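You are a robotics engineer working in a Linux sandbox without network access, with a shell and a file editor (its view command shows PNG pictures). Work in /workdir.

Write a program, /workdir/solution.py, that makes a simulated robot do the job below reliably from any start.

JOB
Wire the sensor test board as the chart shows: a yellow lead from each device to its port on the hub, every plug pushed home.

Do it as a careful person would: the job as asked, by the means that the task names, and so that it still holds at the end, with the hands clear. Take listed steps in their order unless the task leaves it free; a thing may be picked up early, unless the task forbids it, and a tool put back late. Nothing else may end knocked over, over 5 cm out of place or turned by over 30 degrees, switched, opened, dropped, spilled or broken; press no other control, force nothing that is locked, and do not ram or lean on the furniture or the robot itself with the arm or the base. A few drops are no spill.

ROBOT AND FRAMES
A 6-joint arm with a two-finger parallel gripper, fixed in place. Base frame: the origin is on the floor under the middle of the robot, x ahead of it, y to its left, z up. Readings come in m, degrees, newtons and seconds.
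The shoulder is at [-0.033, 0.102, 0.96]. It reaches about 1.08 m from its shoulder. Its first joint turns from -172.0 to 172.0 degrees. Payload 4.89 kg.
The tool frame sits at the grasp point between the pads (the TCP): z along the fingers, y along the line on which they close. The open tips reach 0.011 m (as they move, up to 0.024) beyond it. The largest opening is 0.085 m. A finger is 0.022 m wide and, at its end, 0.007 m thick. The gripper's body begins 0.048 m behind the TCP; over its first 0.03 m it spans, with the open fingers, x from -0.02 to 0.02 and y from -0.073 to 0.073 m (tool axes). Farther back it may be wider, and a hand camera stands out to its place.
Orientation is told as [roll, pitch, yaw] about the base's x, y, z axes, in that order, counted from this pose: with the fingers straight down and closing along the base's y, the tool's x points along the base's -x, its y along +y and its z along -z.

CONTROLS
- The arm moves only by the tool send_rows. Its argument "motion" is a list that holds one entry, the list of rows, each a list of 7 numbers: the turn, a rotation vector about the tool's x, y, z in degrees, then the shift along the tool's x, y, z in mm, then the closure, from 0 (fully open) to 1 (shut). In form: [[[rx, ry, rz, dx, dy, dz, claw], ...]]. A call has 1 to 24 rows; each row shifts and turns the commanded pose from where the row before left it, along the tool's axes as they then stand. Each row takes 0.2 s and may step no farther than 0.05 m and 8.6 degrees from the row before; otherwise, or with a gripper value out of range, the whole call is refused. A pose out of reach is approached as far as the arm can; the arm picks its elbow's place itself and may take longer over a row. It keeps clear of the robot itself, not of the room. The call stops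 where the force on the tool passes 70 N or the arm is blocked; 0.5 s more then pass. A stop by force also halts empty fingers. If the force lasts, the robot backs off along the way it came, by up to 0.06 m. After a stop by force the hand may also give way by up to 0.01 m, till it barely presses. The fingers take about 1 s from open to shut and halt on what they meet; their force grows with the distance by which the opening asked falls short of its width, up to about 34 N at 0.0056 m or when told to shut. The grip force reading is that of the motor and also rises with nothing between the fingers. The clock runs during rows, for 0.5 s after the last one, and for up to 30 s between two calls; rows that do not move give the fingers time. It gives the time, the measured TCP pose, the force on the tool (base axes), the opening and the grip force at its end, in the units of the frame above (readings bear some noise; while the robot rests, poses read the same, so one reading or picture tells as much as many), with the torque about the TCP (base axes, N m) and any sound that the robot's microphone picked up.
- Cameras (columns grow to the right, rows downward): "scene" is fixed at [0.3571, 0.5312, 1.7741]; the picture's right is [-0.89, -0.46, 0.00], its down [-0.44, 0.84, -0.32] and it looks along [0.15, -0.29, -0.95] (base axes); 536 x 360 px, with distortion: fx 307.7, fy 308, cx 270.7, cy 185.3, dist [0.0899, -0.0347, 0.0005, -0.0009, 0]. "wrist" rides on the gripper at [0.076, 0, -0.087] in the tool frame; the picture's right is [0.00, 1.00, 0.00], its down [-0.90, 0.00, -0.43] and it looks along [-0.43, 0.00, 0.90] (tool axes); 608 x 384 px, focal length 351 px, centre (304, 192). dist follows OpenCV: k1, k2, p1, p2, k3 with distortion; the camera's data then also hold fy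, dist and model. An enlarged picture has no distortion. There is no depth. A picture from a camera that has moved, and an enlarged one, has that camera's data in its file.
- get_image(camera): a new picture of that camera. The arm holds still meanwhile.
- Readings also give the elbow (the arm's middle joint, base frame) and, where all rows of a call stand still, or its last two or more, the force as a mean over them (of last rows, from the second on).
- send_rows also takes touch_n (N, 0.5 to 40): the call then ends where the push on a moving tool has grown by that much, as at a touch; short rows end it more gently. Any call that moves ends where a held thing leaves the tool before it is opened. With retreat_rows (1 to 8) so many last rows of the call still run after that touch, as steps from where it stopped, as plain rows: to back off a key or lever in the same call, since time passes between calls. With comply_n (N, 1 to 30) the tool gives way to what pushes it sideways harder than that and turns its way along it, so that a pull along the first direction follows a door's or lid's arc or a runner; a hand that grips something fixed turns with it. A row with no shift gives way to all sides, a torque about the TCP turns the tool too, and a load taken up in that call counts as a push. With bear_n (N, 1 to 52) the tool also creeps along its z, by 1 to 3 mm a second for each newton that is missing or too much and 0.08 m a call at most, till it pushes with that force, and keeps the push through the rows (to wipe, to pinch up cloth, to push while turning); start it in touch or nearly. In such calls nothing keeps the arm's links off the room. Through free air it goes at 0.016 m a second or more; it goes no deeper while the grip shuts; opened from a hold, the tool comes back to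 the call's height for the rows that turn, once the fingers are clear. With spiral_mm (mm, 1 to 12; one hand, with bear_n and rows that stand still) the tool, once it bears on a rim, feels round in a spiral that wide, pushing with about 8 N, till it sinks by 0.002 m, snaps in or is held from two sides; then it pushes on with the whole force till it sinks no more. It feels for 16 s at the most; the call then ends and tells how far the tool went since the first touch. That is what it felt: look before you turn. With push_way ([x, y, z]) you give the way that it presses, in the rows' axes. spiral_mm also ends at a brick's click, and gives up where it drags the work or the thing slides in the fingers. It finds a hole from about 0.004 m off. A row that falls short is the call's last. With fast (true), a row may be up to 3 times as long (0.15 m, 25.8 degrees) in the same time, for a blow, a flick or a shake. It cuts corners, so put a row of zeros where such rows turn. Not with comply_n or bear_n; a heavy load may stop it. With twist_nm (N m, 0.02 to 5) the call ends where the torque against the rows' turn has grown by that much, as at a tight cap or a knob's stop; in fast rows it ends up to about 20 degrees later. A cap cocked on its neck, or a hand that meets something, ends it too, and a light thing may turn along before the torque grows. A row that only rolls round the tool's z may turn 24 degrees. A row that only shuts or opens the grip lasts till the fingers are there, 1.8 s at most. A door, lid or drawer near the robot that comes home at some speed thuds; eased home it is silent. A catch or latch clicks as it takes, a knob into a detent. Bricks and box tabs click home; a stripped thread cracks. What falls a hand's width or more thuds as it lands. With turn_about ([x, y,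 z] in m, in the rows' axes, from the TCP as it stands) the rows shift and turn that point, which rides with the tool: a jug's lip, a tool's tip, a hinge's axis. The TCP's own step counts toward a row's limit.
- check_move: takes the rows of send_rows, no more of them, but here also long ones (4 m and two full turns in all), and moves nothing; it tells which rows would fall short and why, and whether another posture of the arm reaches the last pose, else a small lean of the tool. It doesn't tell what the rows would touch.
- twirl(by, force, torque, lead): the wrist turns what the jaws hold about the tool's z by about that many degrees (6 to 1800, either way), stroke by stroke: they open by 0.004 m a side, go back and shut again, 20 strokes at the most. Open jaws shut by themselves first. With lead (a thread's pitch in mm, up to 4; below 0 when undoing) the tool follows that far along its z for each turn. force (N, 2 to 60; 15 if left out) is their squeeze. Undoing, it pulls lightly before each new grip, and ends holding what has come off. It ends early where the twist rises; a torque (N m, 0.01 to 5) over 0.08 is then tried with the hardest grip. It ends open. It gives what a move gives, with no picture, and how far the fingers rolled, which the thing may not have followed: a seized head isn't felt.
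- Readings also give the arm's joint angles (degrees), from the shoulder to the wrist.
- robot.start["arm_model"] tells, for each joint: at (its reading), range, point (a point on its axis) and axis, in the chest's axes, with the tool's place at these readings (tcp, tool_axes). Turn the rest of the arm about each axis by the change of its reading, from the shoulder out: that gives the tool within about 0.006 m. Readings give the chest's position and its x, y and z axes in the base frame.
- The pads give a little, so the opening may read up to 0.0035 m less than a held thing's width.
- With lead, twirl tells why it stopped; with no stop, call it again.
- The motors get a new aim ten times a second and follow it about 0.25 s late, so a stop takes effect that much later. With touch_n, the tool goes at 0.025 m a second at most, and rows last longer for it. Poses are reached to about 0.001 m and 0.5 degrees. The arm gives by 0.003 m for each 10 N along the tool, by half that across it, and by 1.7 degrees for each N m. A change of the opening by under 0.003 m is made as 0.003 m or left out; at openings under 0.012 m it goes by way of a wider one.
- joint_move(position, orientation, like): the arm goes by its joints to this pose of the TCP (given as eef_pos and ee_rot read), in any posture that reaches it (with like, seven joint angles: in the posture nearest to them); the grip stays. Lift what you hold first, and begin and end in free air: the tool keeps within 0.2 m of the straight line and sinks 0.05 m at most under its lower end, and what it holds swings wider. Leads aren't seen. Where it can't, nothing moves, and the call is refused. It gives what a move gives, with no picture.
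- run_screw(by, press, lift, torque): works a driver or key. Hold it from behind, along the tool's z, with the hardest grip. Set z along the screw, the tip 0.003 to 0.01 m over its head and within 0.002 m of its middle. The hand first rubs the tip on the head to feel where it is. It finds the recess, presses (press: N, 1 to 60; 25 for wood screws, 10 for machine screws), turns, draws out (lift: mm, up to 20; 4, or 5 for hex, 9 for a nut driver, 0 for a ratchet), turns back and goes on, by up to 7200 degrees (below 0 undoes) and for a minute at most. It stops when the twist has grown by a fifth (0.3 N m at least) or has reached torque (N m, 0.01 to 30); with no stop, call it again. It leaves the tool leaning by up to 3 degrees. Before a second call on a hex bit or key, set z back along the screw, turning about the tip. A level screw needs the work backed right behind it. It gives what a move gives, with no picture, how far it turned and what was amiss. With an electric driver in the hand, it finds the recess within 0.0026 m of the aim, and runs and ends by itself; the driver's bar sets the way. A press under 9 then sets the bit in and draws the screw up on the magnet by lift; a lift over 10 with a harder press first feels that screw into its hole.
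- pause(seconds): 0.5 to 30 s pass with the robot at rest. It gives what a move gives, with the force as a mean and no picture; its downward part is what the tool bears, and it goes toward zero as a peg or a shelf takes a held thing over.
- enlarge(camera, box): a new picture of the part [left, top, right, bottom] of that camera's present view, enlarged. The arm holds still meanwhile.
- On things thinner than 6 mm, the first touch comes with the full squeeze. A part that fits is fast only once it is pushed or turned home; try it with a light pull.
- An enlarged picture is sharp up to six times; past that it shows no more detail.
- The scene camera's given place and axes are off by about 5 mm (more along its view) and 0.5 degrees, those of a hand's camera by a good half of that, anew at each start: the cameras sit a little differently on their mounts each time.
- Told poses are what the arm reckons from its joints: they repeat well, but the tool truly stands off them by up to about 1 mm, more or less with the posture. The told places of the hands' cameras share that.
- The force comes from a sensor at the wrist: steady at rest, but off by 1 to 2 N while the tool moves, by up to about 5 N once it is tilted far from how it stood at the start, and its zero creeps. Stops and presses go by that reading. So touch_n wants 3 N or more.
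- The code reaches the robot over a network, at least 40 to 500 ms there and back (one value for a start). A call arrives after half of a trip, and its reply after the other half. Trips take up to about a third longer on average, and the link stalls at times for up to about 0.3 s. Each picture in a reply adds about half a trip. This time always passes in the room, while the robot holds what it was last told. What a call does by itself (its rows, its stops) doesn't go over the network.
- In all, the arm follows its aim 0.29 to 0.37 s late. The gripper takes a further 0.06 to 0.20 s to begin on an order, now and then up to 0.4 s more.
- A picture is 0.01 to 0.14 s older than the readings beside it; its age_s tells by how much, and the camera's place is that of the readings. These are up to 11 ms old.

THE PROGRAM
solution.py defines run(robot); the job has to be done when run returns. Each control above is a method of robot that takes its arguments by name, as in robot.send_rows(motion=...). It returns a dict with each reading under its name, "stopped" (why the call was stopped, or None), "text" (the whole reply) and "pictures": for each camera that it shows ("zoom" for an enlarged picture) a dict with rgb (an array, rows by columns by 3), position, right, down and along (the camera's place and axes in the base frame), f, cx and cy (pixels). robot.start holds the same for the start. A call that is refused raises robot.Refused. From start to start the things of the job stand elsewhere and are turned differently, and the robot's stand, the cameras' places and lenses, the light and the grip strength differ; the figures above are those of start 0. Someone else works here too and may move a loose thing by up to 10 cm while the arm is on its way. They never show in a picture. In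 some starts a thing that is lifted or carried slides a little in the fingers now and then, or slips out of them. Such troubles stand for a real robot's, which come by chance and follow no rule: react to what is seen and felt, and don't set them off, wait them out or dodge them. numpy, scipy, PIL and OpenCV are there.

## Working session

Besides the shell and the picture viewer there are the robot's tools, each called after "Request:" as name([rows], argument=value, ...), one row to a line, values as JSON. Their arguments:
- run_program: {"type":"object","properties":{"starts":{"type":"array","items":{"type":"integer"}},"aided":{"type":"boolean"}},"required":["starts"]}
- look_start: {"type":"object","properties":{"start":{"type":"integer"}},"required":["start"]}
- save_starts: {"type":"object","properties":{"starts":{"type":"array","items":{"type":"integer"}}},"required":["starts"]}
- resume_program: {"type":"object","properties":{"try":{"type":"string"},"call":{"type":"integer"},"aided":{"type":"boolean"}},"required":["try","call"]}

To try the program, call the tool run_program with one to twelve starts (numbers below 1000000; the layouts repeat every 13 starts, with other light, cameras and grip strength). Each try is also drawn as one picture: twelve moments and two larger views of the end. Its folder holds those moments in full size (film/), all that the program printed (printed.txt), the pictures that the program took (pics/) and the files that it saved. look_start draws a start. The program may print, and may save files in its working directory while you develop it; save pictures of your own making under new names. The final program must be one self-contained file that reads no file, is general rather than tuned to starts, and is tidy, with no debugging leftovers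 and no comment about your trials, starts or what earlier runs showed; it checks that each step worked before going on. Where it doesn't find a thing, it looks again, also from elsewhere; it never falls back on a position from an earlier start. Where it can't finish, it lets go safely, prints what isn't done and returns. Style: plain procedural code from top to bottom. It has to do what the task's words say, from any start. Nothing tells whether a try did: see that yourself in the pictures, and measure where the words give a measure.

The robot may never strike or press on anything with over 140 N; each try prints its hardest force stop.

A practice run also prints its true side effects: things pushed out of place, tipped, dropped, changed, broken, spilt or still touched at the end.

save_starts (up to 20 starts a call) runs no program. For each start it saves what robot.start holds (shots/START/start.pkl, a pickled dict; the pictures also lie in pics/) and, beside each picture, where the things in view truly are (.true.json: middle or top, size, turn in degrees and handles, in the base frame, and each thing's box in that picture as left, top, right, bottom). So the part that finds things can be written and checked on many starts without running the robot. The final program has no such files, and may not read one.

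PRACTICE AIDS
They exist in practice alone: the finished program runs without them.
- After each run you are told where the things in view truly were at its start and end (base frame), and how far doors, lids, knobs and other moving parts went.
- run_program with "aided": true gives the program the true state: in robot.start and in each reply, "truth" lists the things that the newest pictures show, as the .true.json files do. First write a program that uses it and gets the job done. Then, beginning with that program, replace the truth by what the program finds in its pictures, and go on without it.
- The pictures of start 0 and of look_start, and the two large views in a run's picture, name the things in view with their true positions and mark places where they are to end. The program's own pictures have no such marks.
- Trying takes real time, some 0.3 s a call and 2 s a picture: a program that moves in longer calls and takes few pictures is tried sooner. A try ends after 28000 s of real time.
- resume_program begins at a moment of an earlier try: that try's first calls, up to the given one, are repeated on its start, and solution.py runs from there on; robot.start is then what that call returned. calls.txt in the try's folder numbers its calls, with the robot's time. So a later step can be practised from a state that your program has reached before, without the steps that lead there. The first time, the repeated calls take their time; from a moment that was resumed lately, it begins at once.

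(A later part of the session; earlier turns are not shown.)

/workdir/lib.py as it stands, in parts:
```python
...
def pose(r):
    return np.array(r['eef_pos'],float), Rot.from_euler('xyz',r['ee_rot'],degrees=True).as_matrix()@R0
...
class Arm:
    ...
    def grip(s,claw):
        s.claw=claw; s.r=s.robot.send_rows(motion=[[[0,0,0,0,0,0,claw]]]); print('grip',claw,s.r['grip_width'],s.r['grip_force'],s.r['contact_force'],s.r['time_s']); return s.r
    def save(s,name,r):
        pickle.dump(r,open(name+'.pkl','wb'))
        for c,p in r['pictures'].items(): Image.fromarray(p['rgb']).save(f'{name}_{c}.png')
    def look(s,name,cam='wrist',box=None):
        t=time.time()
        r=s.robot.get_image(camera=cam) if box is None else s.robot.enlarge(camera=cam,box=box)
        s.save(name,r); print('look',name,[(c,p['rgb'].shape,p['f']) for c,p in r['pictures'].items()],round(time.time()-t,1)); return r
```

Request:
run_program(starts=[0], aided=true)

```text
start 0: the program ran to its end; ended at 9 s after 9 calls; force stops 0; side effects: none; picture: runs/003_start0/film.png
truly, at the start (base frame, m): yellow lead middle [0.498, 0.583, 0.743]; yellow plug middle [0.48, 0.483, 0.747], turned 8.0 degrees; yellow plug middle [0.52, 0.483, 0.747], turned 172.0 degrees; yellow lead middle [0.587, 0.556, 0.743]; yellow plug middle [0.556, 0.459, 0.747], turned 0.0 degrees; yellow plug middle [0.596, 0.454, 0.747], turned 165.0 degrees; yellow lead middle [0.689, 0.566, 0.743]; yellow plug middle [0.644, 0.475, 0.747], turned -9.0 degrees; yellow plug middle [0.682, 0.465, 0.747], turned 156.0 degrees; yellow lead middle [0.813, 0.547, 0.743]; yellow plug middle [0.767, 0.456, 0.747], turned -9.0 degrees; yellow plug middle [0.805, 0.446, 0.747], turned 155.0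 degrees; yellow lead middle [0.517, -0.128, 0.743]; yellow plug middle [0.517, -0.026, 0.747], turned -3.0 degrees; yellow plug middle [0.556, -0.033, 0.747], turned 155.0 degrees; yellow lead middle [0.604, -0.138, 0.743]
truly, at the end (base frame, m): yellow lead middle [0.498, 0.583, 0.743]; yellow plug middle [0.48, 0.483, 0.747], turned 8.0 degrees; yellow plug middle [0.52, 0.483, 0.747], turned 172.0 degrees; yellow lead middle [0.587, 0.556, 0.743]; yellow plug middle [0.556, 0.459, 0.747], turned 0.0 degrees; yellow plug middle [0.596, 0.454, 0.747], turned 165.0 degrees; yellow lead middle [0.689, 0.566, 0.743]; yellow plug middle [0.644, 0.475, 0.747], turned -9.0 degrees; yellow lead middle [0.813, 0.547, 0.743]; yellow lead middle [0.517, -0.128, 0.743]; yellow lead middle [0.604, -0.138, 0.743]; yellow lead middle [0.69, -0.168, 0.743]; yellow plug middle [0.698, -0.066, 0.747], turned -7.0 degrees; yellow plug middle [0.736, -0.077, 0.747], turned 151.0 degrees; wiring chart middle [0.891, 0.165, 0.873], turned -91.0 degrees
d', 'centre': [0.813, 0.547, 0.743], 'corners': [[0.816, 0.612, 0.742], [0.773, 0.477, 0.747], [0.811, 0.466, 0.747], [0.845, 0.599, 0.742]], 'top_z': 0.747}, {'name': 'yellow plug', 'centre': [0.767, 0.456, 0.747], 'size': [0.014, 0.014, 0.048], 'yaw': -9.0, 'tilt': 90, 'foot_top_z': [0.74, 0.754]}, {'name': 'yellow plug', 'centre': [0.805, 0.446, 0.747], 'size': [0.014, 0.014, 0.048], 'yaw': 155.0, 'tilt': 90, 'foot_top_z': [0.74, 0.754]}, {'name': 'yellow lead', 'centre': [0.517, -0.128, 0.743], 'corners': [[0.512, -0.047, 0.747], [0.489, -0.187, 0.742], [0.516, -0.198, 0.742], [0.552, -0.055, 0.747]], 'top_z': 0.747}, {'name': 'yellow plug', 'centre': [0.517, -0.026, 0.747], 'size': [0.014, 0.014, 0.048], 'yaw': -3.0, 'tilt':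 90, 'foot_top_z': [0.74, 0.754]}, {'name': 'yellow plug', 'centre': [0.556, -0.033, 0.747], 'size': [0.014, 0.014, 0.048], 'yaw': 155.0, 'tilt': 90, 'foot_top_z': [0.74, 0.754]}, {'name': 'yellow lead', 'centre': [0.604, -0.138, 0.743], 'corners': [[0.604, -0.056, 0.747], [0.574, -0.195, 0.742], [0.6, -0.208, 0.742], [0.643, -0.066, 0.747]], 'top_z': 0.747}]
go [0.6  0.24 1.05] err mm [-0.1 -0.1 -0.8] deg [0.27 0.1  0.07] None [-0.2, -0.1, -0.2] 0.0852 [9.1, 27.0, 0.0, 67.2, 68.8, 85.9, 8.1] [] t 2.9 1.4
time_s: 2.9
eef_pos: [0.5999, 0.2399, 1.0492]
ee_rot: [0.3, 25.6, 0.2]
contact_force: [-0.2, -0.1, -0.2]
ft_torque: [-0.04, 0.01, -0.01]
grip_width: 0.0852
grip_force: 0.1
joint angles: [9.1, 27.0, 0.0, 67.2, 68.8, 85.9, 8.1]
elbow: [0.2489, 0.0371, 1.3391]
joints allow a turn about the tool's z of: [160.0, -180.0]
chest position: [0.0001, 0.0001, 0.9599]
chest axes: [[1.0, -0.0001, 0.0], [0.0001, 1.0, 0.0], [0.0, 0.0, 1.0]]
dict_keys(['stopped', 'text', 'time_s', 'eef_pos', 'ee_rot', 'contact_force', 'ft_torque', 'grip_width', 'grip_force', 'joint angles', 'elbow', "joints allow a turn about the tool's z of", 'chest position', 'chest axes', 'truth', 'pictures'])
look a [('wrist', (384, 608, 3), 350.8)] 0.8
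taken
dict_keys(['stopped', 'text', 'taken', 'truth', 'pictures'])
look b [('zoom', (384, 608, 3), 701.5)] 0.9
2.00 times; it has an f, cx and cy of its own
look c [('zoom', (384, 608, 3), 350.8)] 0.7
look d [('zoom', (384, 608, 3), 2104.6)] 0.8
go [0.58 0.46 0.86] err mm [ 0.4 -1.1 -0.3] deg [-0.27 -0.1  -0.17] None [-0.3, -0.5, -0.6] 0.0852 [26.4, 45.8, 0.0, 64.9, 87.6, 79.2, 24.4] [] t 7.8 1.4
look e [('wrist', (384, 608, 3), 350.8)] 1.0
look f [('zoom', (384, 608, 3), 701.5)] 0.8
look g [('zoom', (357, 536, 3), 446.9)] 1.1
```

```bash
cd /workdir; ls -R runs/003_start0; head -c 600 runs/003_start0/printed.txt; cat runs/003_start0/calls.txt; cat > mont.py <<'E'
import sys
from PIL import Image, ImageDraw
def mont(files,out,cols=2,scale=1.0):
    ims=[Image.open(f).convert('RGB') for f in files]
    w=int(max(i.width for i in ims)*scale);h=int(max(i.height for i in ims)*scale)
    W=Image.new('RGB',(w*cols,h*((len(ims)+cols-1)//cols)))
    for k,i in enumerate(ims):
        i=i.resize((int(i.width*scale),int(i.height*scale)),Image.LANCZOS)
        ImageDraw.Draw(i).text((2,2),files[k].split('/')[-1],fill=(255,0,255))
        W.paste(i,(w*(k%cols),h*(k//cols)))
    W.save(out)
if __name__=='__main__': mont(sys.argv[4:],sys.argv[1],int(sys.argv[2]),float(sys.argv[3]))
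E
python3 mont.py v/m.png 3 1 runs/003_start0/pics/*.png
```

```text
runs/003_start0:
a.pkl
a_wrist.png
b.pkl
b_zoom.png
c.pkl
c_zoom.png
calls.txt
d.pkl
d_zoom.png
e.pkl
e_wrist.png
f.pkl
f_zoom.png
film
film.png
g.pkl
g_zoom.png
pics
printed.txt
solution.py

runs/003_start0/film:
00_0s.png
01_0s.png
02_0s.png
03_8s.png
04_8s.png
05_8s.png
06_8s.png
07_8s.png
08_8s.png
09_9s.png
10_9s.png
11_9s.png

runs/003_start0/pics:
000_scene.json
000_scene.png
000_wrist.json
000_wrist.png
002_wrist.json
002_wrist.png
003_zoom.json
003_zoom.png
004_zoom.json
004_zoom.png
005_zoom.json
005_zoom.png
008_wrist.json
008_wrist.png
009_zoom.json
009_zoom.png
010_zoom.json
010_zoom.png
/workdir/runs/003_start0 ['.link', 'solution.py', 'printed.txt', 'pics'] True ['Refused', 'start']
[{'name': 'yellow lead', 'centre': [0.498, 0.583, 0.743], 'corners': [[0.514, 0.642, 0.742], [0.483, 0.646, 0.742], [0.48, 0.504, 0.747], [0.52, 0.505, 0.747]], 'top_z': 0.747}, {'name': 'yellow plug', 'centre': [0.48, 0.483, 0.747], 'size': [0.014, 0.014, 0.048], 'yaw': 8.0, 'tilt': 90, 'foot_top_z': [0.74, 0.754]}, {'name': 'yellow plug', 'centre': [0.52, 0.483, 0.747], 'size': [0.014, 0.014, 0.048], 'yaw': 172.0, 'tilt': 90, 'foot_top_z': [0.74, 0.754]}, {'name': 'yellow lead', 'centre': [0.581 2.9 s send_rows
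2 3.1 s get_image
3 3.7 s enlarge
4 4.2 s enlarge
5 4.8 s enlarge
6 7.8 s send_rows
7 8.1 s get_image
8 8.6 s enlarge
9 9.2 s enlarge
```

View /workdir/v/m.png

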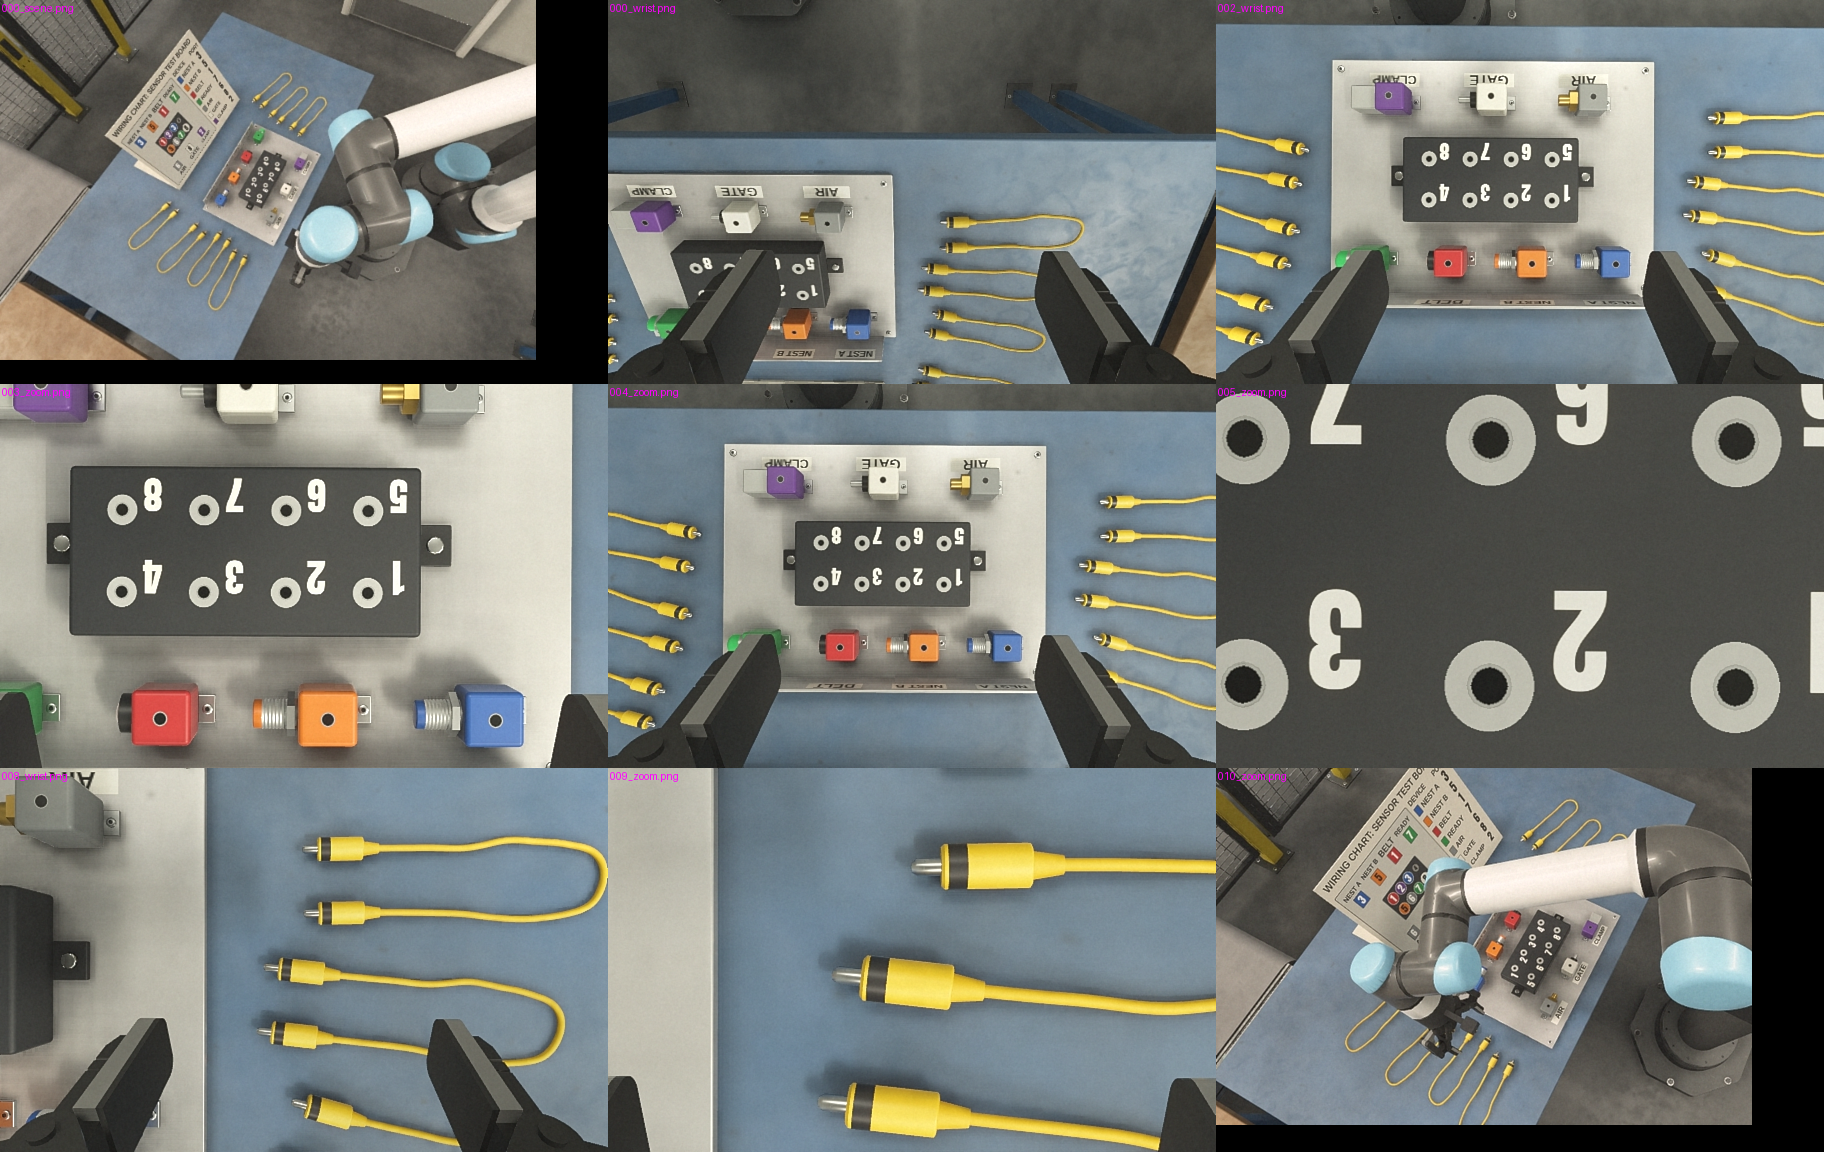

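```bash
cd /workdir; cat > solution.py <<'E'
import sys,os
sys.path.insert(0,'/workdir')
def run(robot):
    from lib import Arm,ori,pose
    import numpy as np
    a=Arm(robot)
    C=np.array([0.62,0.23,0.78])
    def view(name,yaw,pitch,tgt,d,boxes):
        R=ori(yaw,pitch)
        al=R@np.array([-0.43,0,0.903])
        cam=np.array(tgt)-al*d
        a.go(cam-R@np.array([0.076,0,-0.087]),R)
        for i,b in enumerate(boxes): a.look(f'{name}{i}',box=b)
    Q=[[76,0,380,192],[228,0,532,192],[76,130,380,322],[228,130,532,322]]
    view('v0_',0,25.5,C,0.33,Q)
    view('v1_',0,-10,C,0.33,Q)
    view('v2_',80,0,C,0.33,Q)
    view('v3_',-80,0,C,0.33,Q)
    view('v4_',-80,-25,C,0.38,Q)
    a.go([0.5,0.4,1.0],ori(0,0))
    # plug
    c=np.array([0.480,0.483,0.747]); d=np.array([0,-1,0.])
    th=30
    R=ori(90,90-th)
    print(np.round(R,2))
    a.go([0.48,0.5,0.9],R,claw=0.62)
    a.look('g0')
    # lower corner of the finger
    corner=R@np.array([-0.011,0,0.0235])
    z=0.7415-corner[2]
    a.go([0.48,0.483+0.006,z+0.02],R)
    a.look('g1'); a.look('g1s',cam='scene',box=[180,200,330,300])
    a.go([0.48,0.483+0.006,z],R,touch_n=5)
    a.look('g2')
    a.grip(1.0)
    a.look('g3',box=[228,200,380,296+50])
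    a.go([0.48,0.483+0.006,z+0.1],R)
    a.look('g4',box=[228,200,380,296+50]);a.look('g4s',cam='scene',box=[130,160,380,330])
    a.go([0.5,0.45,z+0.2],ori(90,-th))
    a.look('g5');a.look('g5s',cam='scene',box=[130,160,380,330])
    a.go([0.5,0.45,z+0.36],ori(90,-th))
    a.look('g6');a.look('g6s',cam='scene')
E
```

```text
(no output)
```

Request:
run_program(starts=[0], aided=true)

```text
start 0: the program ran to its end; ended at 53 s after 44 calls; force stops 0; side effects: tb lead0 a is still touched; picture: runs/004_start0/film.png
truly, at the start (base frame, m): yellow lead middle [0.498, 0.583, 0.743]; yellow plug middle [0.48, 0.483, 0.747], turned 8.0 degrees; yellow plug middle [0.52, 0.483, 0.747], turned 172.0 degrees; yellow lead middle [0.587, 0.556, 0.743]; yellow plug middle [0.556, 0.459, 0.747], turned 0.0 degrees; yellow plug middle [0.596, 0.454, 0.747], turned 165.0 degrees; yellow lead middle [0.689, 0.566, 0.743]; yellow plug middle [0.644, 0.475, 0.747], turned -9.0 degrees; yellow plug middle [0.682, 0.465, 0.747], turned 156.0 degrees; yellow lead middle [0.813, 0.547, 0.743]; yellow plug middle [0.767, 0.456, 0.747], turned -9.0 degrees; yellow plug middle [0.805, 0.446, 0.747], turned 155.0 degrees; yellow lead middle [0.517, -0.128, 0.743]; yellow plug middle [0.517, -0.026, 0.747], turned -3.0 degrees; yellow plug middle [0.556, -0.033, 0.747], turned 155.0 degrees; yellow lead middle [0.604, -0.138, 0.743]
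truly, at the end (base frame, m): yellow lead middle [0.511, 0.511, 1.04]; yellow plug middle [0.5, 0.465, 1.116], turned -89.0 degrees; yellow plug middle [0.523, 0.507, 0.87], turned 24.0 degrees; yellow lead middle [0.587, 0.556, 0.743]; yellow plug middle [0.556, 0.459, 0.747], turned 0.0 degrees; yellow plug middle [0.596, 0.454, 0.747], turned 165.0 degrees; yellow lead middle [0.689, 0.566, 0.743]; yellow plug middle [0.644, 0.475, 0.747], turned -9.0 degrees; yellow plug middle [0.682, 0.465, 0.747], turned 156.0 degrees; yellow lead middle [0.813, 0.547, 0.743]; yellow plug middle [0.767, 0.456, 0.747], turned -9.0 degrees; yellow plug middle [0.805, 0.446, 0.747], turned 155.0 degrees; yellow lead middle [0.604, -0.138, 0.743]; yellow lead middle [0.69, -0.168, 0.743]
] 0.7
look v2_2 [('zoom', (384, 608, 3), 701.5)] 0.6
look v2_3 [('zoom', (384, 608, 3), 701.5)] 0.6
go [0.6086 0.2949 0.991 ] err mm [0.4 0.1 0.3] deg [-0.1  -0.02  0.  ] None [-0.5, -0.4, -0.2] 0.0852 [15.9, 19.0, 0.0, 90.1, 109.1, 90.1, 95.9] [] t 20.8 1.8
look v3_0 [('zoom', (384, 608, 3), 701.5)] 0.8
look v3_1 [('zoom', (384, 608, 3), 701.5)] 0.7
look v3_2 [('zoom', (384, 608, 3), 701.5)] 0.7
look v3_3 [('zoom', (384, 608, 3), 701.5)] 0.7
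go [0.5874 0.4146 0.9752] err mm [-0.7  0.8 -0.2] deg [-0.03  0.18 -0.08] None [0.4, 0.2, -0.4] 0.0852 [34.7, 33.7, 0.0, 71.0, 93.4, 112.5, 117.0] [] t 25.0 0.7
look v4_0 [('zoom', (384, 608, 3), 701.5)] 0.7
look v4_1 [('zoom', (384, 608, 3), 701.5)] 0.8
look v4_2 [('zoom', (384, 608, 3), 701.5)] 0.6
look v4_3 [('zoom', (384, 608, 3), 701.5)] 0.7
go [0.5 0.4 1. ] err mm [0.6 0.3 0. ] deg [ 0.2  0.1 -0.1] None [0.0, 0.1, -0.2] 0.0852 [29.2, 14.9, 0.0, 94.3, 109.2, 89.8, 29.2] [] t 30.5 1.2
[[-0.   -1.   -0.  ]
 [-0.5   0.   -0.87]
 [ 0.87  0.   -0.5 ]]
go [0.48 0.5  0.9 ] err mm [ 0.1 -0.4 -0.2] deg [-0.1 -0.   0.2] None [0.0, -0.1, -0.5] 0.0328 [50.0, 60.0, 0.0, 40.7, 47.5, 123.9, -22.8] [] t 34.3 1.2
look g0 [('wrist', (384, 608, 3), 350.8)] 0.9
go [0.48   0.489  0.7828] err mm [ 0.  -0.8 -0.3] deg [-0.   -0.1  -0.03] None [0.4, -0.3, -1.4] 0.0328 [49.5, 64.8, 0.0, 49.0, 61.0, 124.2, -23.0] [] t 36.4 0.7
look g1 [('wrist', (384, 608, 3), 350.8)] 0.6
look g1s [('zoom', (357, 536, 3), 1106.1)] 0.7
go [0.48   0.489  0.7628] err mm [0.8 0.1 0.1] deg [ 0.1  -0.1  -0.03] None [0.1, -0.5, -0.9] 0.0328 [49.5, 66.3, 0.0, 49.0, 62.6, 124.2, -23.1] [] t 39.3 0.9
look g2 [('wrist', (384, 608, 3), 350.8)] 0.9
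grip 1.0 0.014 33.5 [0.2, -0.4, -0.9] 41.7
look g3 [('zoom', (384, 608, 3), 922.5)] 0.8
go [0.48   0.489  0.8628] err mm [-0.1  0.4 -0.4] deg [-0.2 -0.   0.1] None [0.0, 0.1, -1.3] 0.014 [49.6, 60.0, 0.0, 46.2, 53.2, 124.3, -23.0] [] t 43.9 1.6
look g4 [('zoom', (384, 608, 3), 922.5)] 1.0
look g4s [('zoom', (357, 536, 3), 657.6)] 1.0
go [0.5    0.45   0.9628] err mm [ 0.2  0.4 -0.1] deg [ 0.   0.  -0.3] None [-0.1, -0.2, 0.9] 0.014 [22.7, 15.1, 0.0, 109.0, 136.8, 62.6, -63.9] [] t 48.5 3.4
look g5 [('wrist', (384, 608, 3), 350.8)] 1.5
look g5s [('zoom', (357, 536, 3), 657.6)] 1.0
go [0.5    0.45   1.1228] err mm [-0.5 -0.9  0.2] deg [-0.   0.   0.2] None [0.1, -0.5, 0.6] 0.014 [22.6, 6.6, 0.0, 93.8, 112.9, 62.5, -64.5] [] t 51.7 2.5
look g6 [('wrist', (384, 608, 3), 350.8)] 1.3
look g6s [('scene', (360, 536, 3), 307.7)] 1.2
```

```bash
cd /workdir; python3 mont.py v/m.png 3 1 runs/004_start0/g*.png; python3 mont.py v/m2.png 4 0.75 runs/004_start0/v*.png; ls -la runs/004_start0/film | head -5
```

```text
total 3264
drwxr-xr-x 2 agent agent   4096 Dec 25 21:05 .
drwxr-xr-x 4 agent agent   4096 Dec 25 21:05 ..
-rw-r--r-- 1 agent agent 298430 Jan  1  1970 00_0s.png
-rw-r--r-- 1 agent agent 273029 Jan  1  1970 01_5s.png
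```

View /workdir/v/m.png

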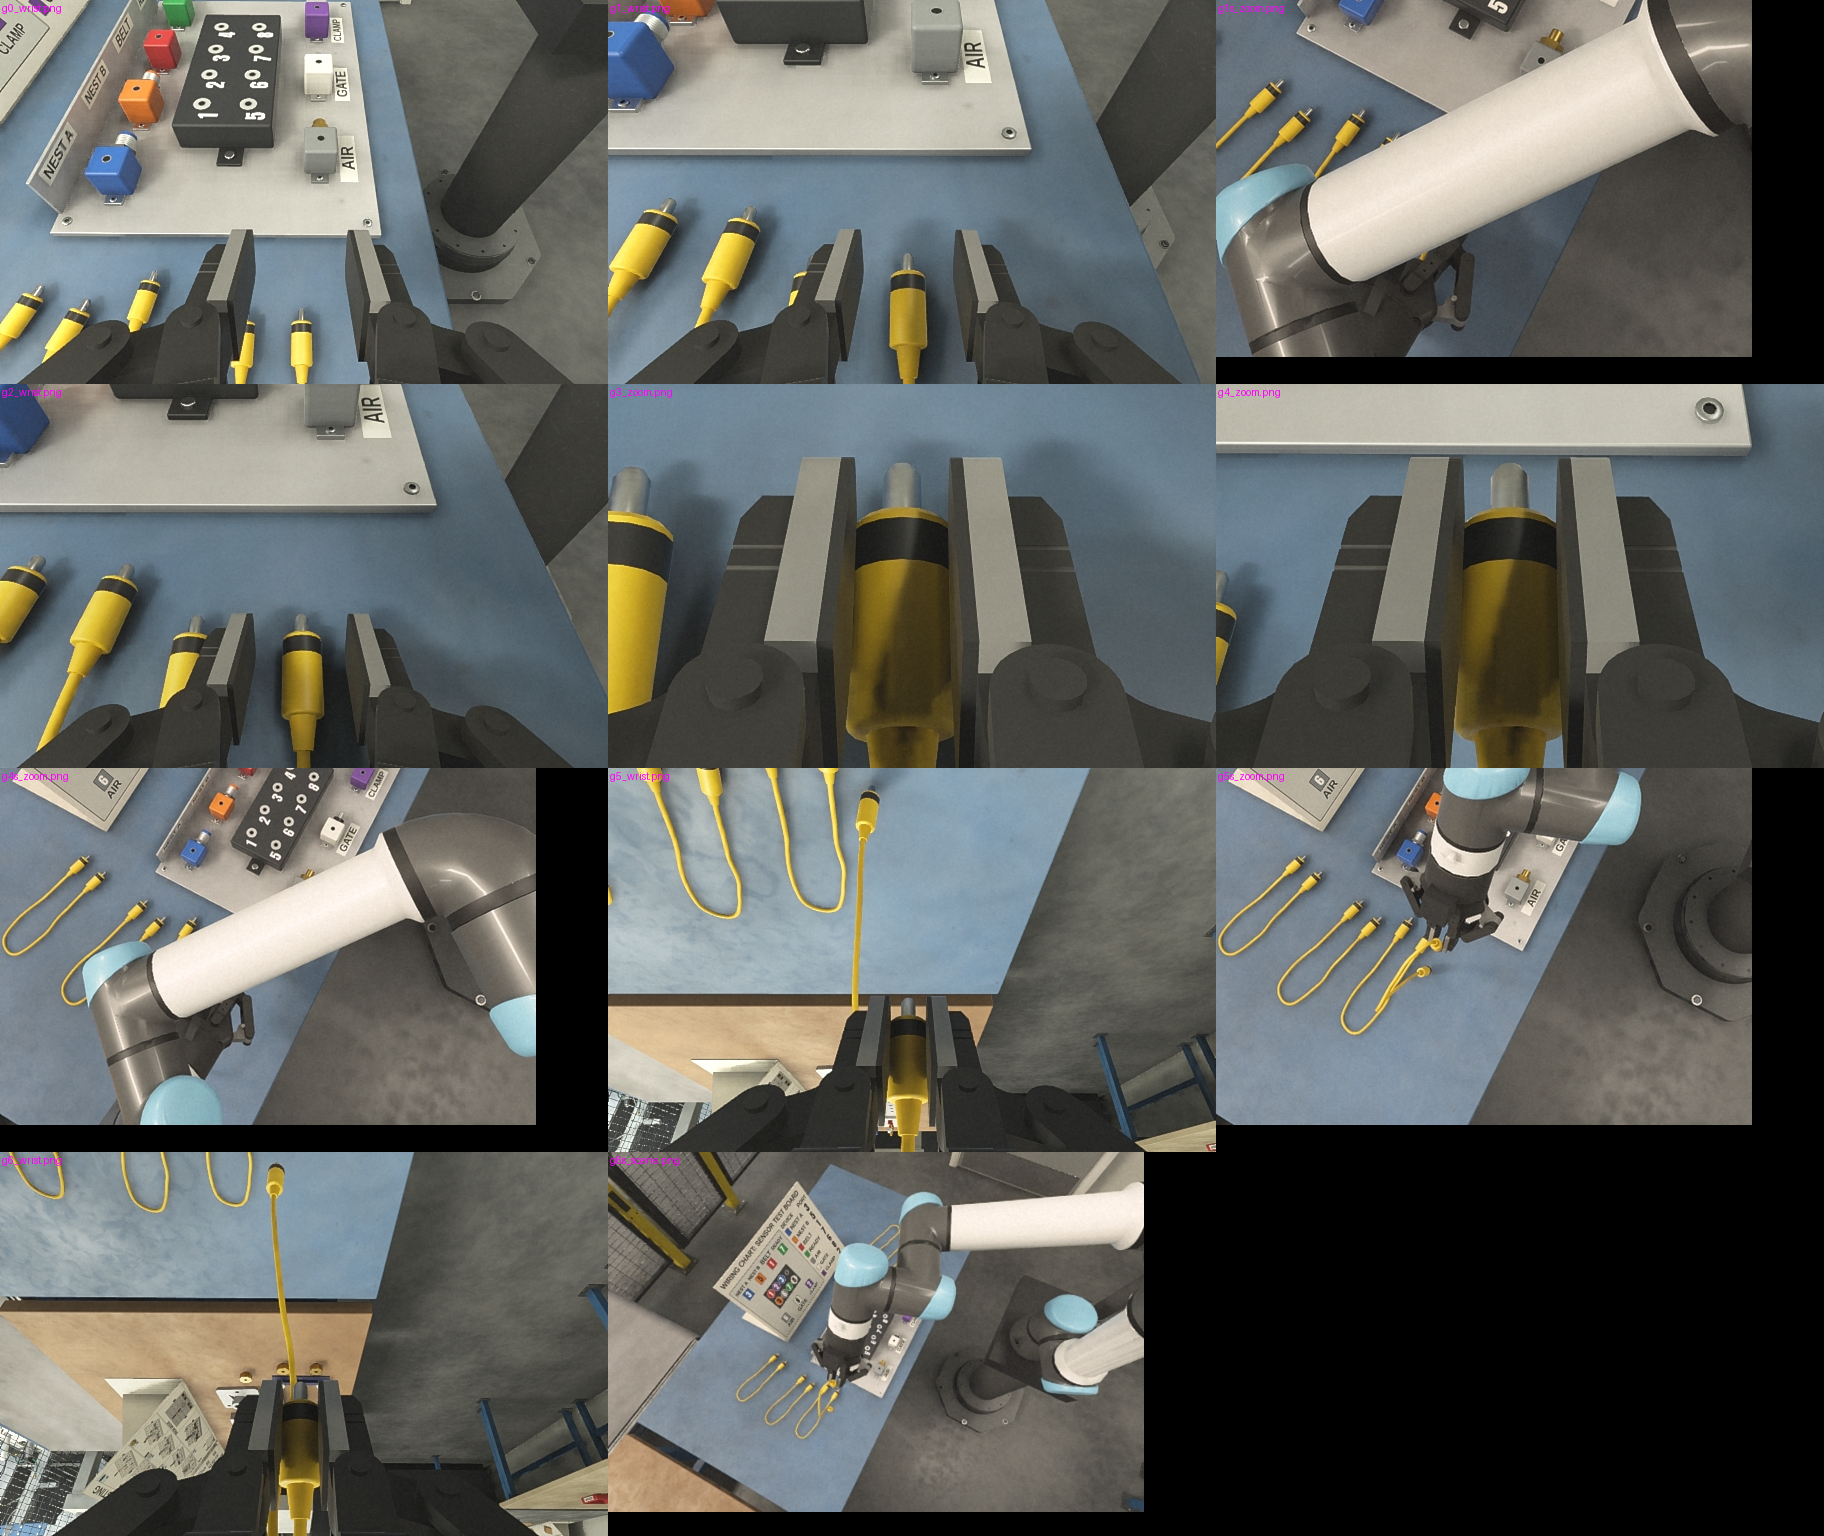

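View /workdir/runs/004_start0/film.png

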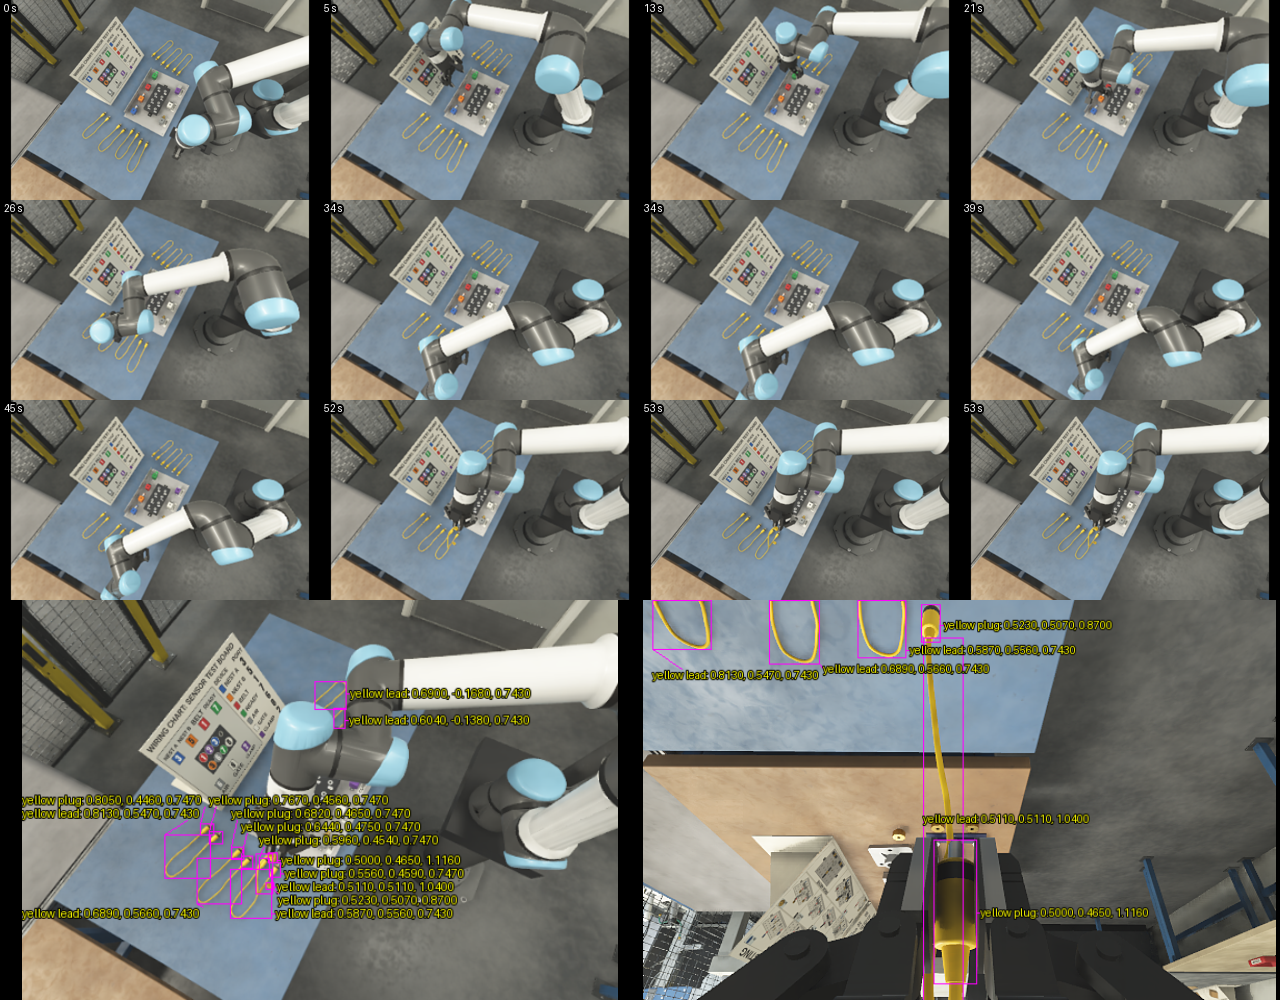

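View /workdir/v/m2.png

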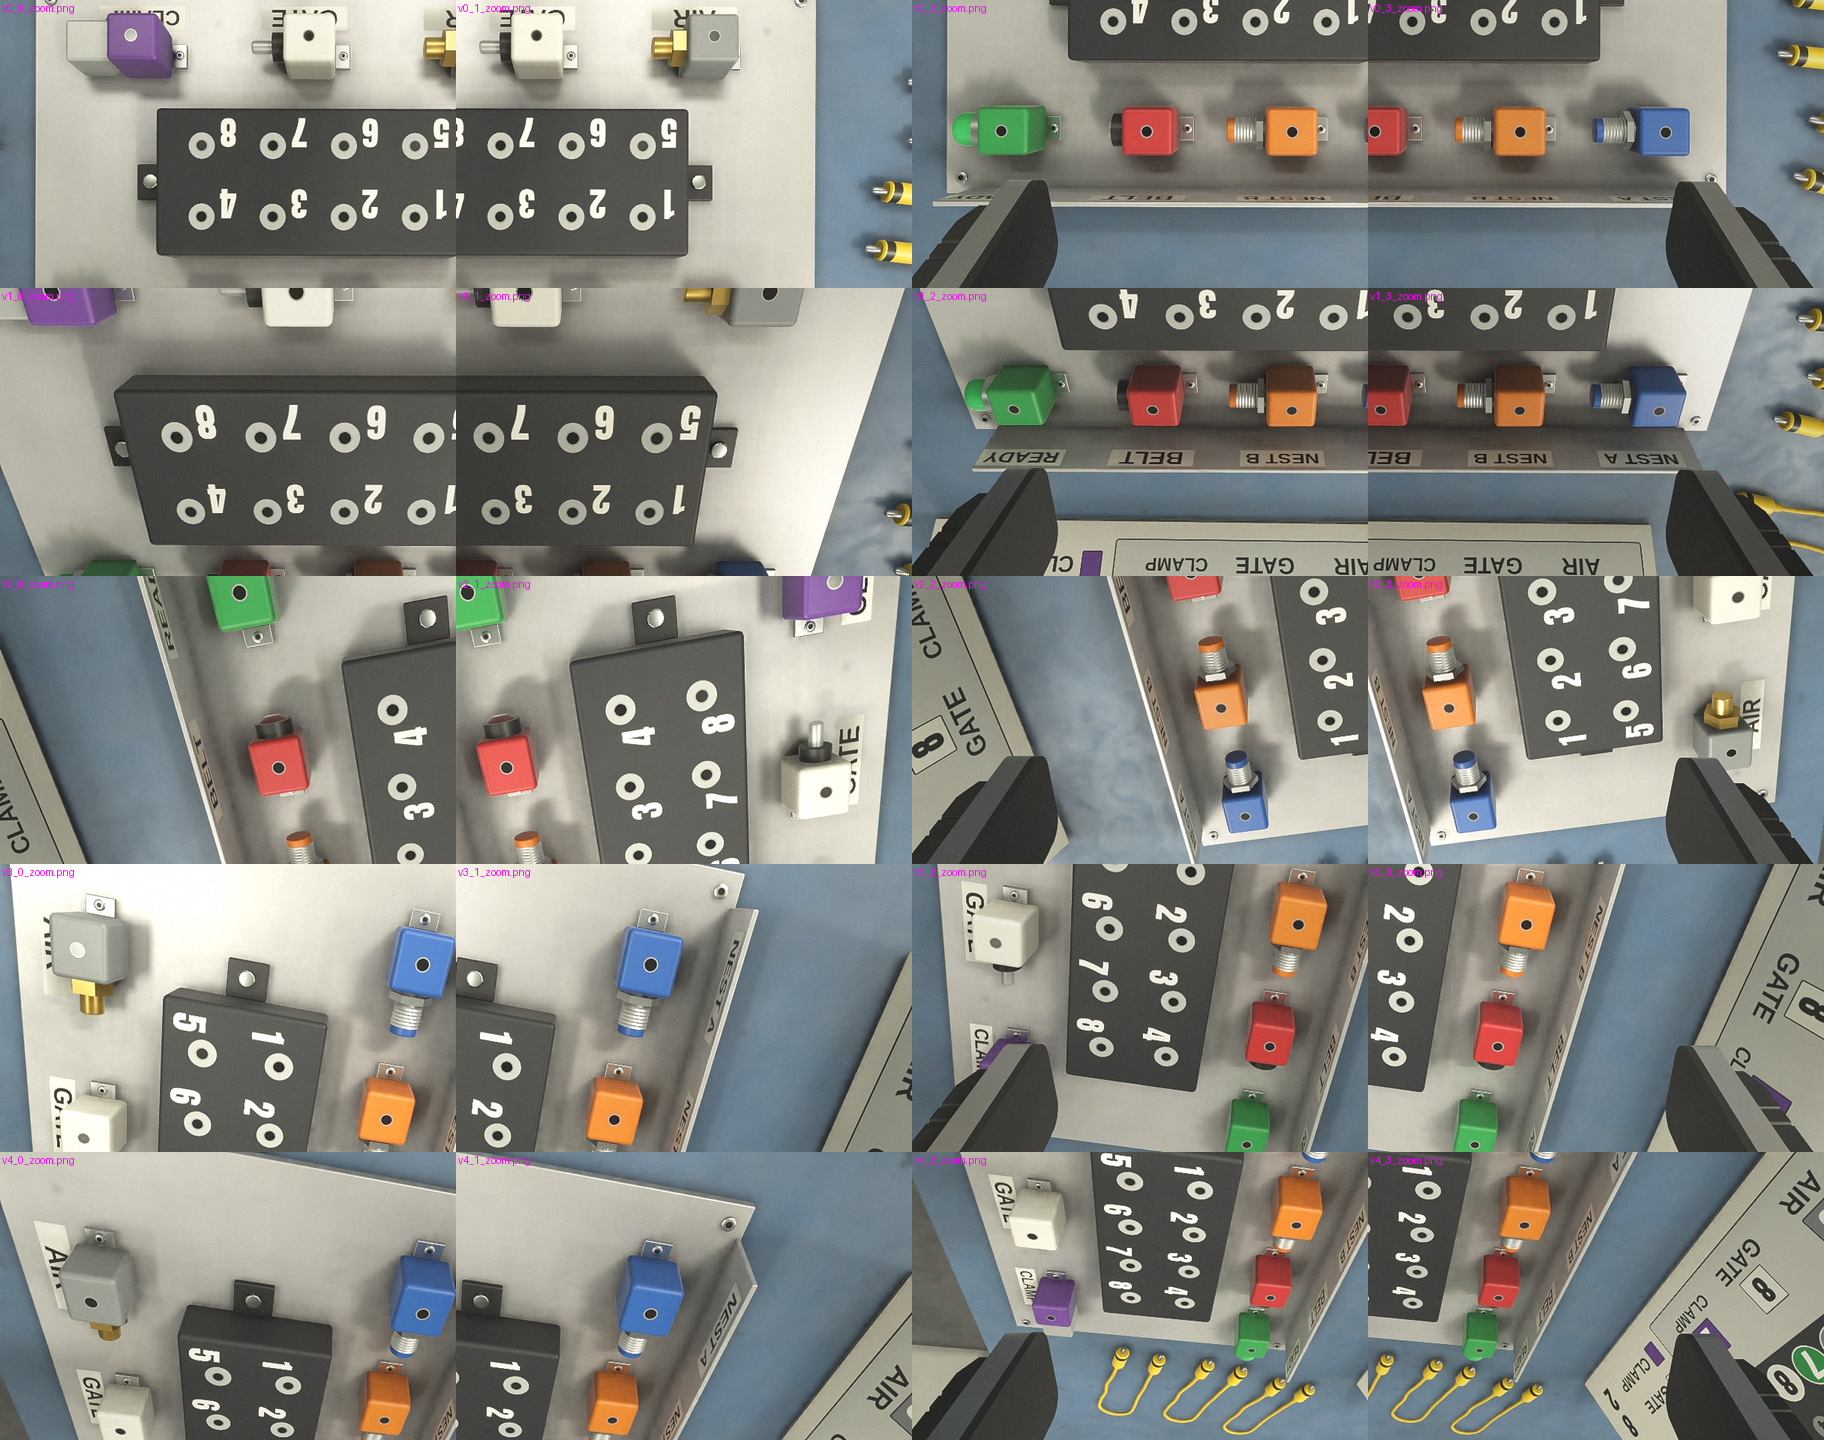

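```bash
cd /workdir; cat > tri.py <<'E'
import pickle,numpy as np
def cam(f):
    r=pickle.load(open(f,'rb')); return list(r['pictures'].values())[0]
def ray(p,u,v):
    d=p['along']+p['right']*(u-p['cx'])/p['f']+p['down']*(v-p['cy'])/p['f']; return p['position'],d/np.linalg.norm(d)
def proj(p,X):
    d=np.asarray(X)-p['position']; z=d@p['along']; return np.stack([p['cx']+p['f']*(d@p['right'])/z,p['cy']+p['f']*(d@p['down'])/z],-1)
def tri(rays):
    A=np.zeros((3,3));b=np.zeros(3)
    for o,d in rays: M=np.eye(3)-np.outer(d,d);A+=M;b+=M@o
    X=np.linalg.solve(A,b); return X,[round(1000*np.linalg.norm(np.cross(X-o,d)),1) for o,d in rays]
if __name__=='__main__':
    def R(x,y):
        c=int(x//456);r=int(y//288); p=cam(f'runs/004_start0/v{r}_{c}.pkl'); return ray(p,(x-456*c)/.75,(y-288*r)/.75)
    P={'clamp':[(131,35),(835,581),(1054,1305)],'gate':[(309,36),(826,792),(84,1138),(1032,1237)],'air':[(715,36),(1731,752),(77,949),(91,1303)],
    'ready':[(1001,131),(1014,409),(239,593),(1247,1145),(1251,1343)],'belt':[(1146,131),(1152,410),(279,768),(1270,1046),(1270,1288)],
    'nestb':[(1292,132),(1291,410),(1221,708),(386,1119),(1296,1225)],'nesta':[(1666,132),(1659,411),(1245,816),(423,964),(422,1313)],
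    'p8':[(201,146),(176,437),(702,696),(1101,1047),(1130,1298)],'p4':[(201,217),(190,511),(392,710),(1166,1056),(1184,1303)],
    'p5':[(643,146),(657,437),(1626,711),(202,1053),(214,1378)],'p1':[(643,218),(650,512),(1330,720),(279,1066),(288,1385)],
    'corner_back_left':[(1727,195),(1707,429),(1201,849),(737,872)],
    'rail_left_top':[(1704,470),(758,910),(757,1287)],'rail_left_bot':[(731,908),(733,1236)],
    'screw_bl':[(1711,178),(1695,421),(1213,835),(720,891),(728,1224)],
    'hub_c_1':[(688,255),(696,545),(1528,758),(327,1016),(332,1329)],'hub_c_5':[(688,110),(717,392),(163,994),(179,1334)],
    'hub_c_4':[(157,255),(152,544),(342,661),(1196,1090),(1210,1321)],
    'lug':[(698,182),(719,450),(246,978),(253,1301)]}
    for k,v in P.items():
        X,e=tri([R(*q) for q in v]); print(k,np.round(X,4),e)
    p=cam('runs/003_start0/a.pkl')
    for uv in [(117,61),(438,62),(438,298)]:
        o,d=ray(p,*uv); print(o+d*(0.743-o[2])/d[2])
E
python3 tri.py
```

```text
clamp [0.4569 0.0957 0.7658] [np.float64(4.1), np.float64(2.5), np.float64(3.3)]
gate [0.4605 0.2095 0.7778] [np.float64(0.9), np.float64(1.2), np.float64(0.9), np.float64(0.6)]
air [0.4608 0.3216 0.778 ] [np.float64(0.7), np.float64(1.3), np.float64(1.2), np.float64(0.4)]
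ready [0.6442 0.0696 0.7734] [np.float64(1.8), np.float64(2.0), np.float64(2.5), np.float64(2.2), np.float64(4.4)]
belt [0.6445 0.1623 0.7729] [np.float64(2.0), np.float64(3.0), np.float64(2.6), np.float64(1.9), np.float64(4.9)]
nestb [0.644  0.2543 0.7773] [np.float64(0.7), np.float64(0.8), np.float64(1.7), np.float64(1.5), np.float64(1.0)]
nesta [0.6444 0.3464 0.7775] [np.float64(0.4), np.float64(0.8), np.float64(1.7), np.float64(1.1), np.float64(1.4)]
p8 [0.5294 0.1414 0.7774] [np.float64(1.2), np.float64(0.6), np.float64(1.7), np.float64(1.2), np.float64(1.0)]
p4 [0.5743 0.1412 0.777 ] [np.float64(1.0), np.float64(0.7), np.float64(2.0), np.float64(1.3), np.float64(1.2)]
p5 [0.5294 0.2762 0.7782] [np.float64(1.0), np.float64(0.5), np.float64(2.0), np.float64(1.0), np.float64(2.5)]
p1 [0.5749 0.2763 0.777 ] [np.float64(0.8), np.float64(0.4), np.float64(1.3), np.float64(1.2), np.float64(0.9)]
corner_back_left [0.6893 0.4002 0.7455] [np.float64(1.3), np.float64(0.9), np.float64(4.5), np.float64(4.9)]
rail_left_top [0.6874 0.3816 0.7907] [np.float64(0.7), np.float64(0.6), np.float64(0.7)]
rail_left_bot [0.6855 0.382  0.7441] [np.float64(1.4), np.float64(1.4)]
screw_bl [0.6789 0.3887 0.7459] [np.float64(0.6), np.float64(1.2), np.float64(1.8), np.float64(1.6), np.float64(1.1)]
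hub_c_1 [0.5991 0.3098 0.7649] [np.float64(3.0), np.float64(5.6), np.float64(2.0), np.float64(2.6), np.float64(5.9)]
hub_c_5 [0.5062 0.3051 0.7751] [np.float64(0.6), np.float64(0.9), np.float64(1.6), np.float64(0.3)]
hub_c_4 [0.5985 0.1124 0.7742] [np.float64(0.9), np.float64(0.4), np.float64(0.8), np.float64(1.4), np.float64(0.4)]
lug [0.5469 0.3179 0.7506] [np.float64(1.0), np.float64(0.9), np.float64(1.4), np.float64(0.3)]
[0.41133283 0.01724906 0.743     ]
[0.41115872 0.39970966 0.743     ]
[0.69264703 0.40009638 0.743     ]
```

```bash
cd /workdir; cat > solution.py <<'E'
import sys,os
sys.path.insert(0,'/workdir')
def run(robot):
    from lib import Arm,ori,pose
    import numpy as np
    a=Arm(robot)
    def plugs(r):
        print([ (t['centre'],t['yaw'],t['tilt']) for t in r['truth'] if t['name']=='yellow plug'])
    c=np.array([0.480,0.483,0.747]); d=np.array([0,-1,0.])
    th=30
    R=ori(90,90-th)
    face=c+d*0.015
    corner=face-d*(0.022*np.sin(np.radians(th))+0.004)+[0,0,-0.0055]
    tcp=corner-R@np.array([-0.011,0,0.0235])
    a.go(tcp+[0,0,0.15],R,claw=0.65)
    a.go(tcp+[0,0,0.02],R)
    a.go(tcp,R,touch_n=5)
    a.grip(1.0)
    p,Rm=pose(a.r)
    face_t=Rm.T@(face-p); d_t=Rm.T@d
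    print(face_t,d_t)
    a.go(tcp+[0,0,0.06],R)
    R2=ori(90,-th)
    S=np.array([0.4605,0.3215,0.777])
    a.go(S-R2@face_t+[0,0.05,0.07],R2)
    a.go(S-R2@face_t+[0,0,0.016],R2)
    plugs(a.look('i0',box=[203,150,405,278+50])); a.look('i0s',cam='scene',box=[160,130,380,330])
    print(a.robot.pause(seconds=0.5)['text'])
    for k in range(14):
        r=a.go(S-R2@face_t+[0,0,0.012-k*0.0015],R2); print(r['ft_torque'],r.get('sound'),[l for l in r['text'].split('\n') if 'sound' in l or 'mic' in l])
        if abs(r['contact_force'][2])>32: break
    print(r['text'])
    plugs(a.look('i1',box=[203,150,405,278+50]))
    r=a.grip(0.7)
    p,Rm=pose(a.r)
    a.go(p-R2[:,2]*0.08,R2)
    plugs(a.look('i2'))
    a.go([0.45,0.40,0.98],ori(0,0))
    plugs(a.look('i3'))
    a.go([0.50,0.40,0.90],ori(0,-30))
    plugs(a.look('i4')); a.look('i4s',cam='scene',box=[160,130,380,330])
E
```

```text
(no output)
```

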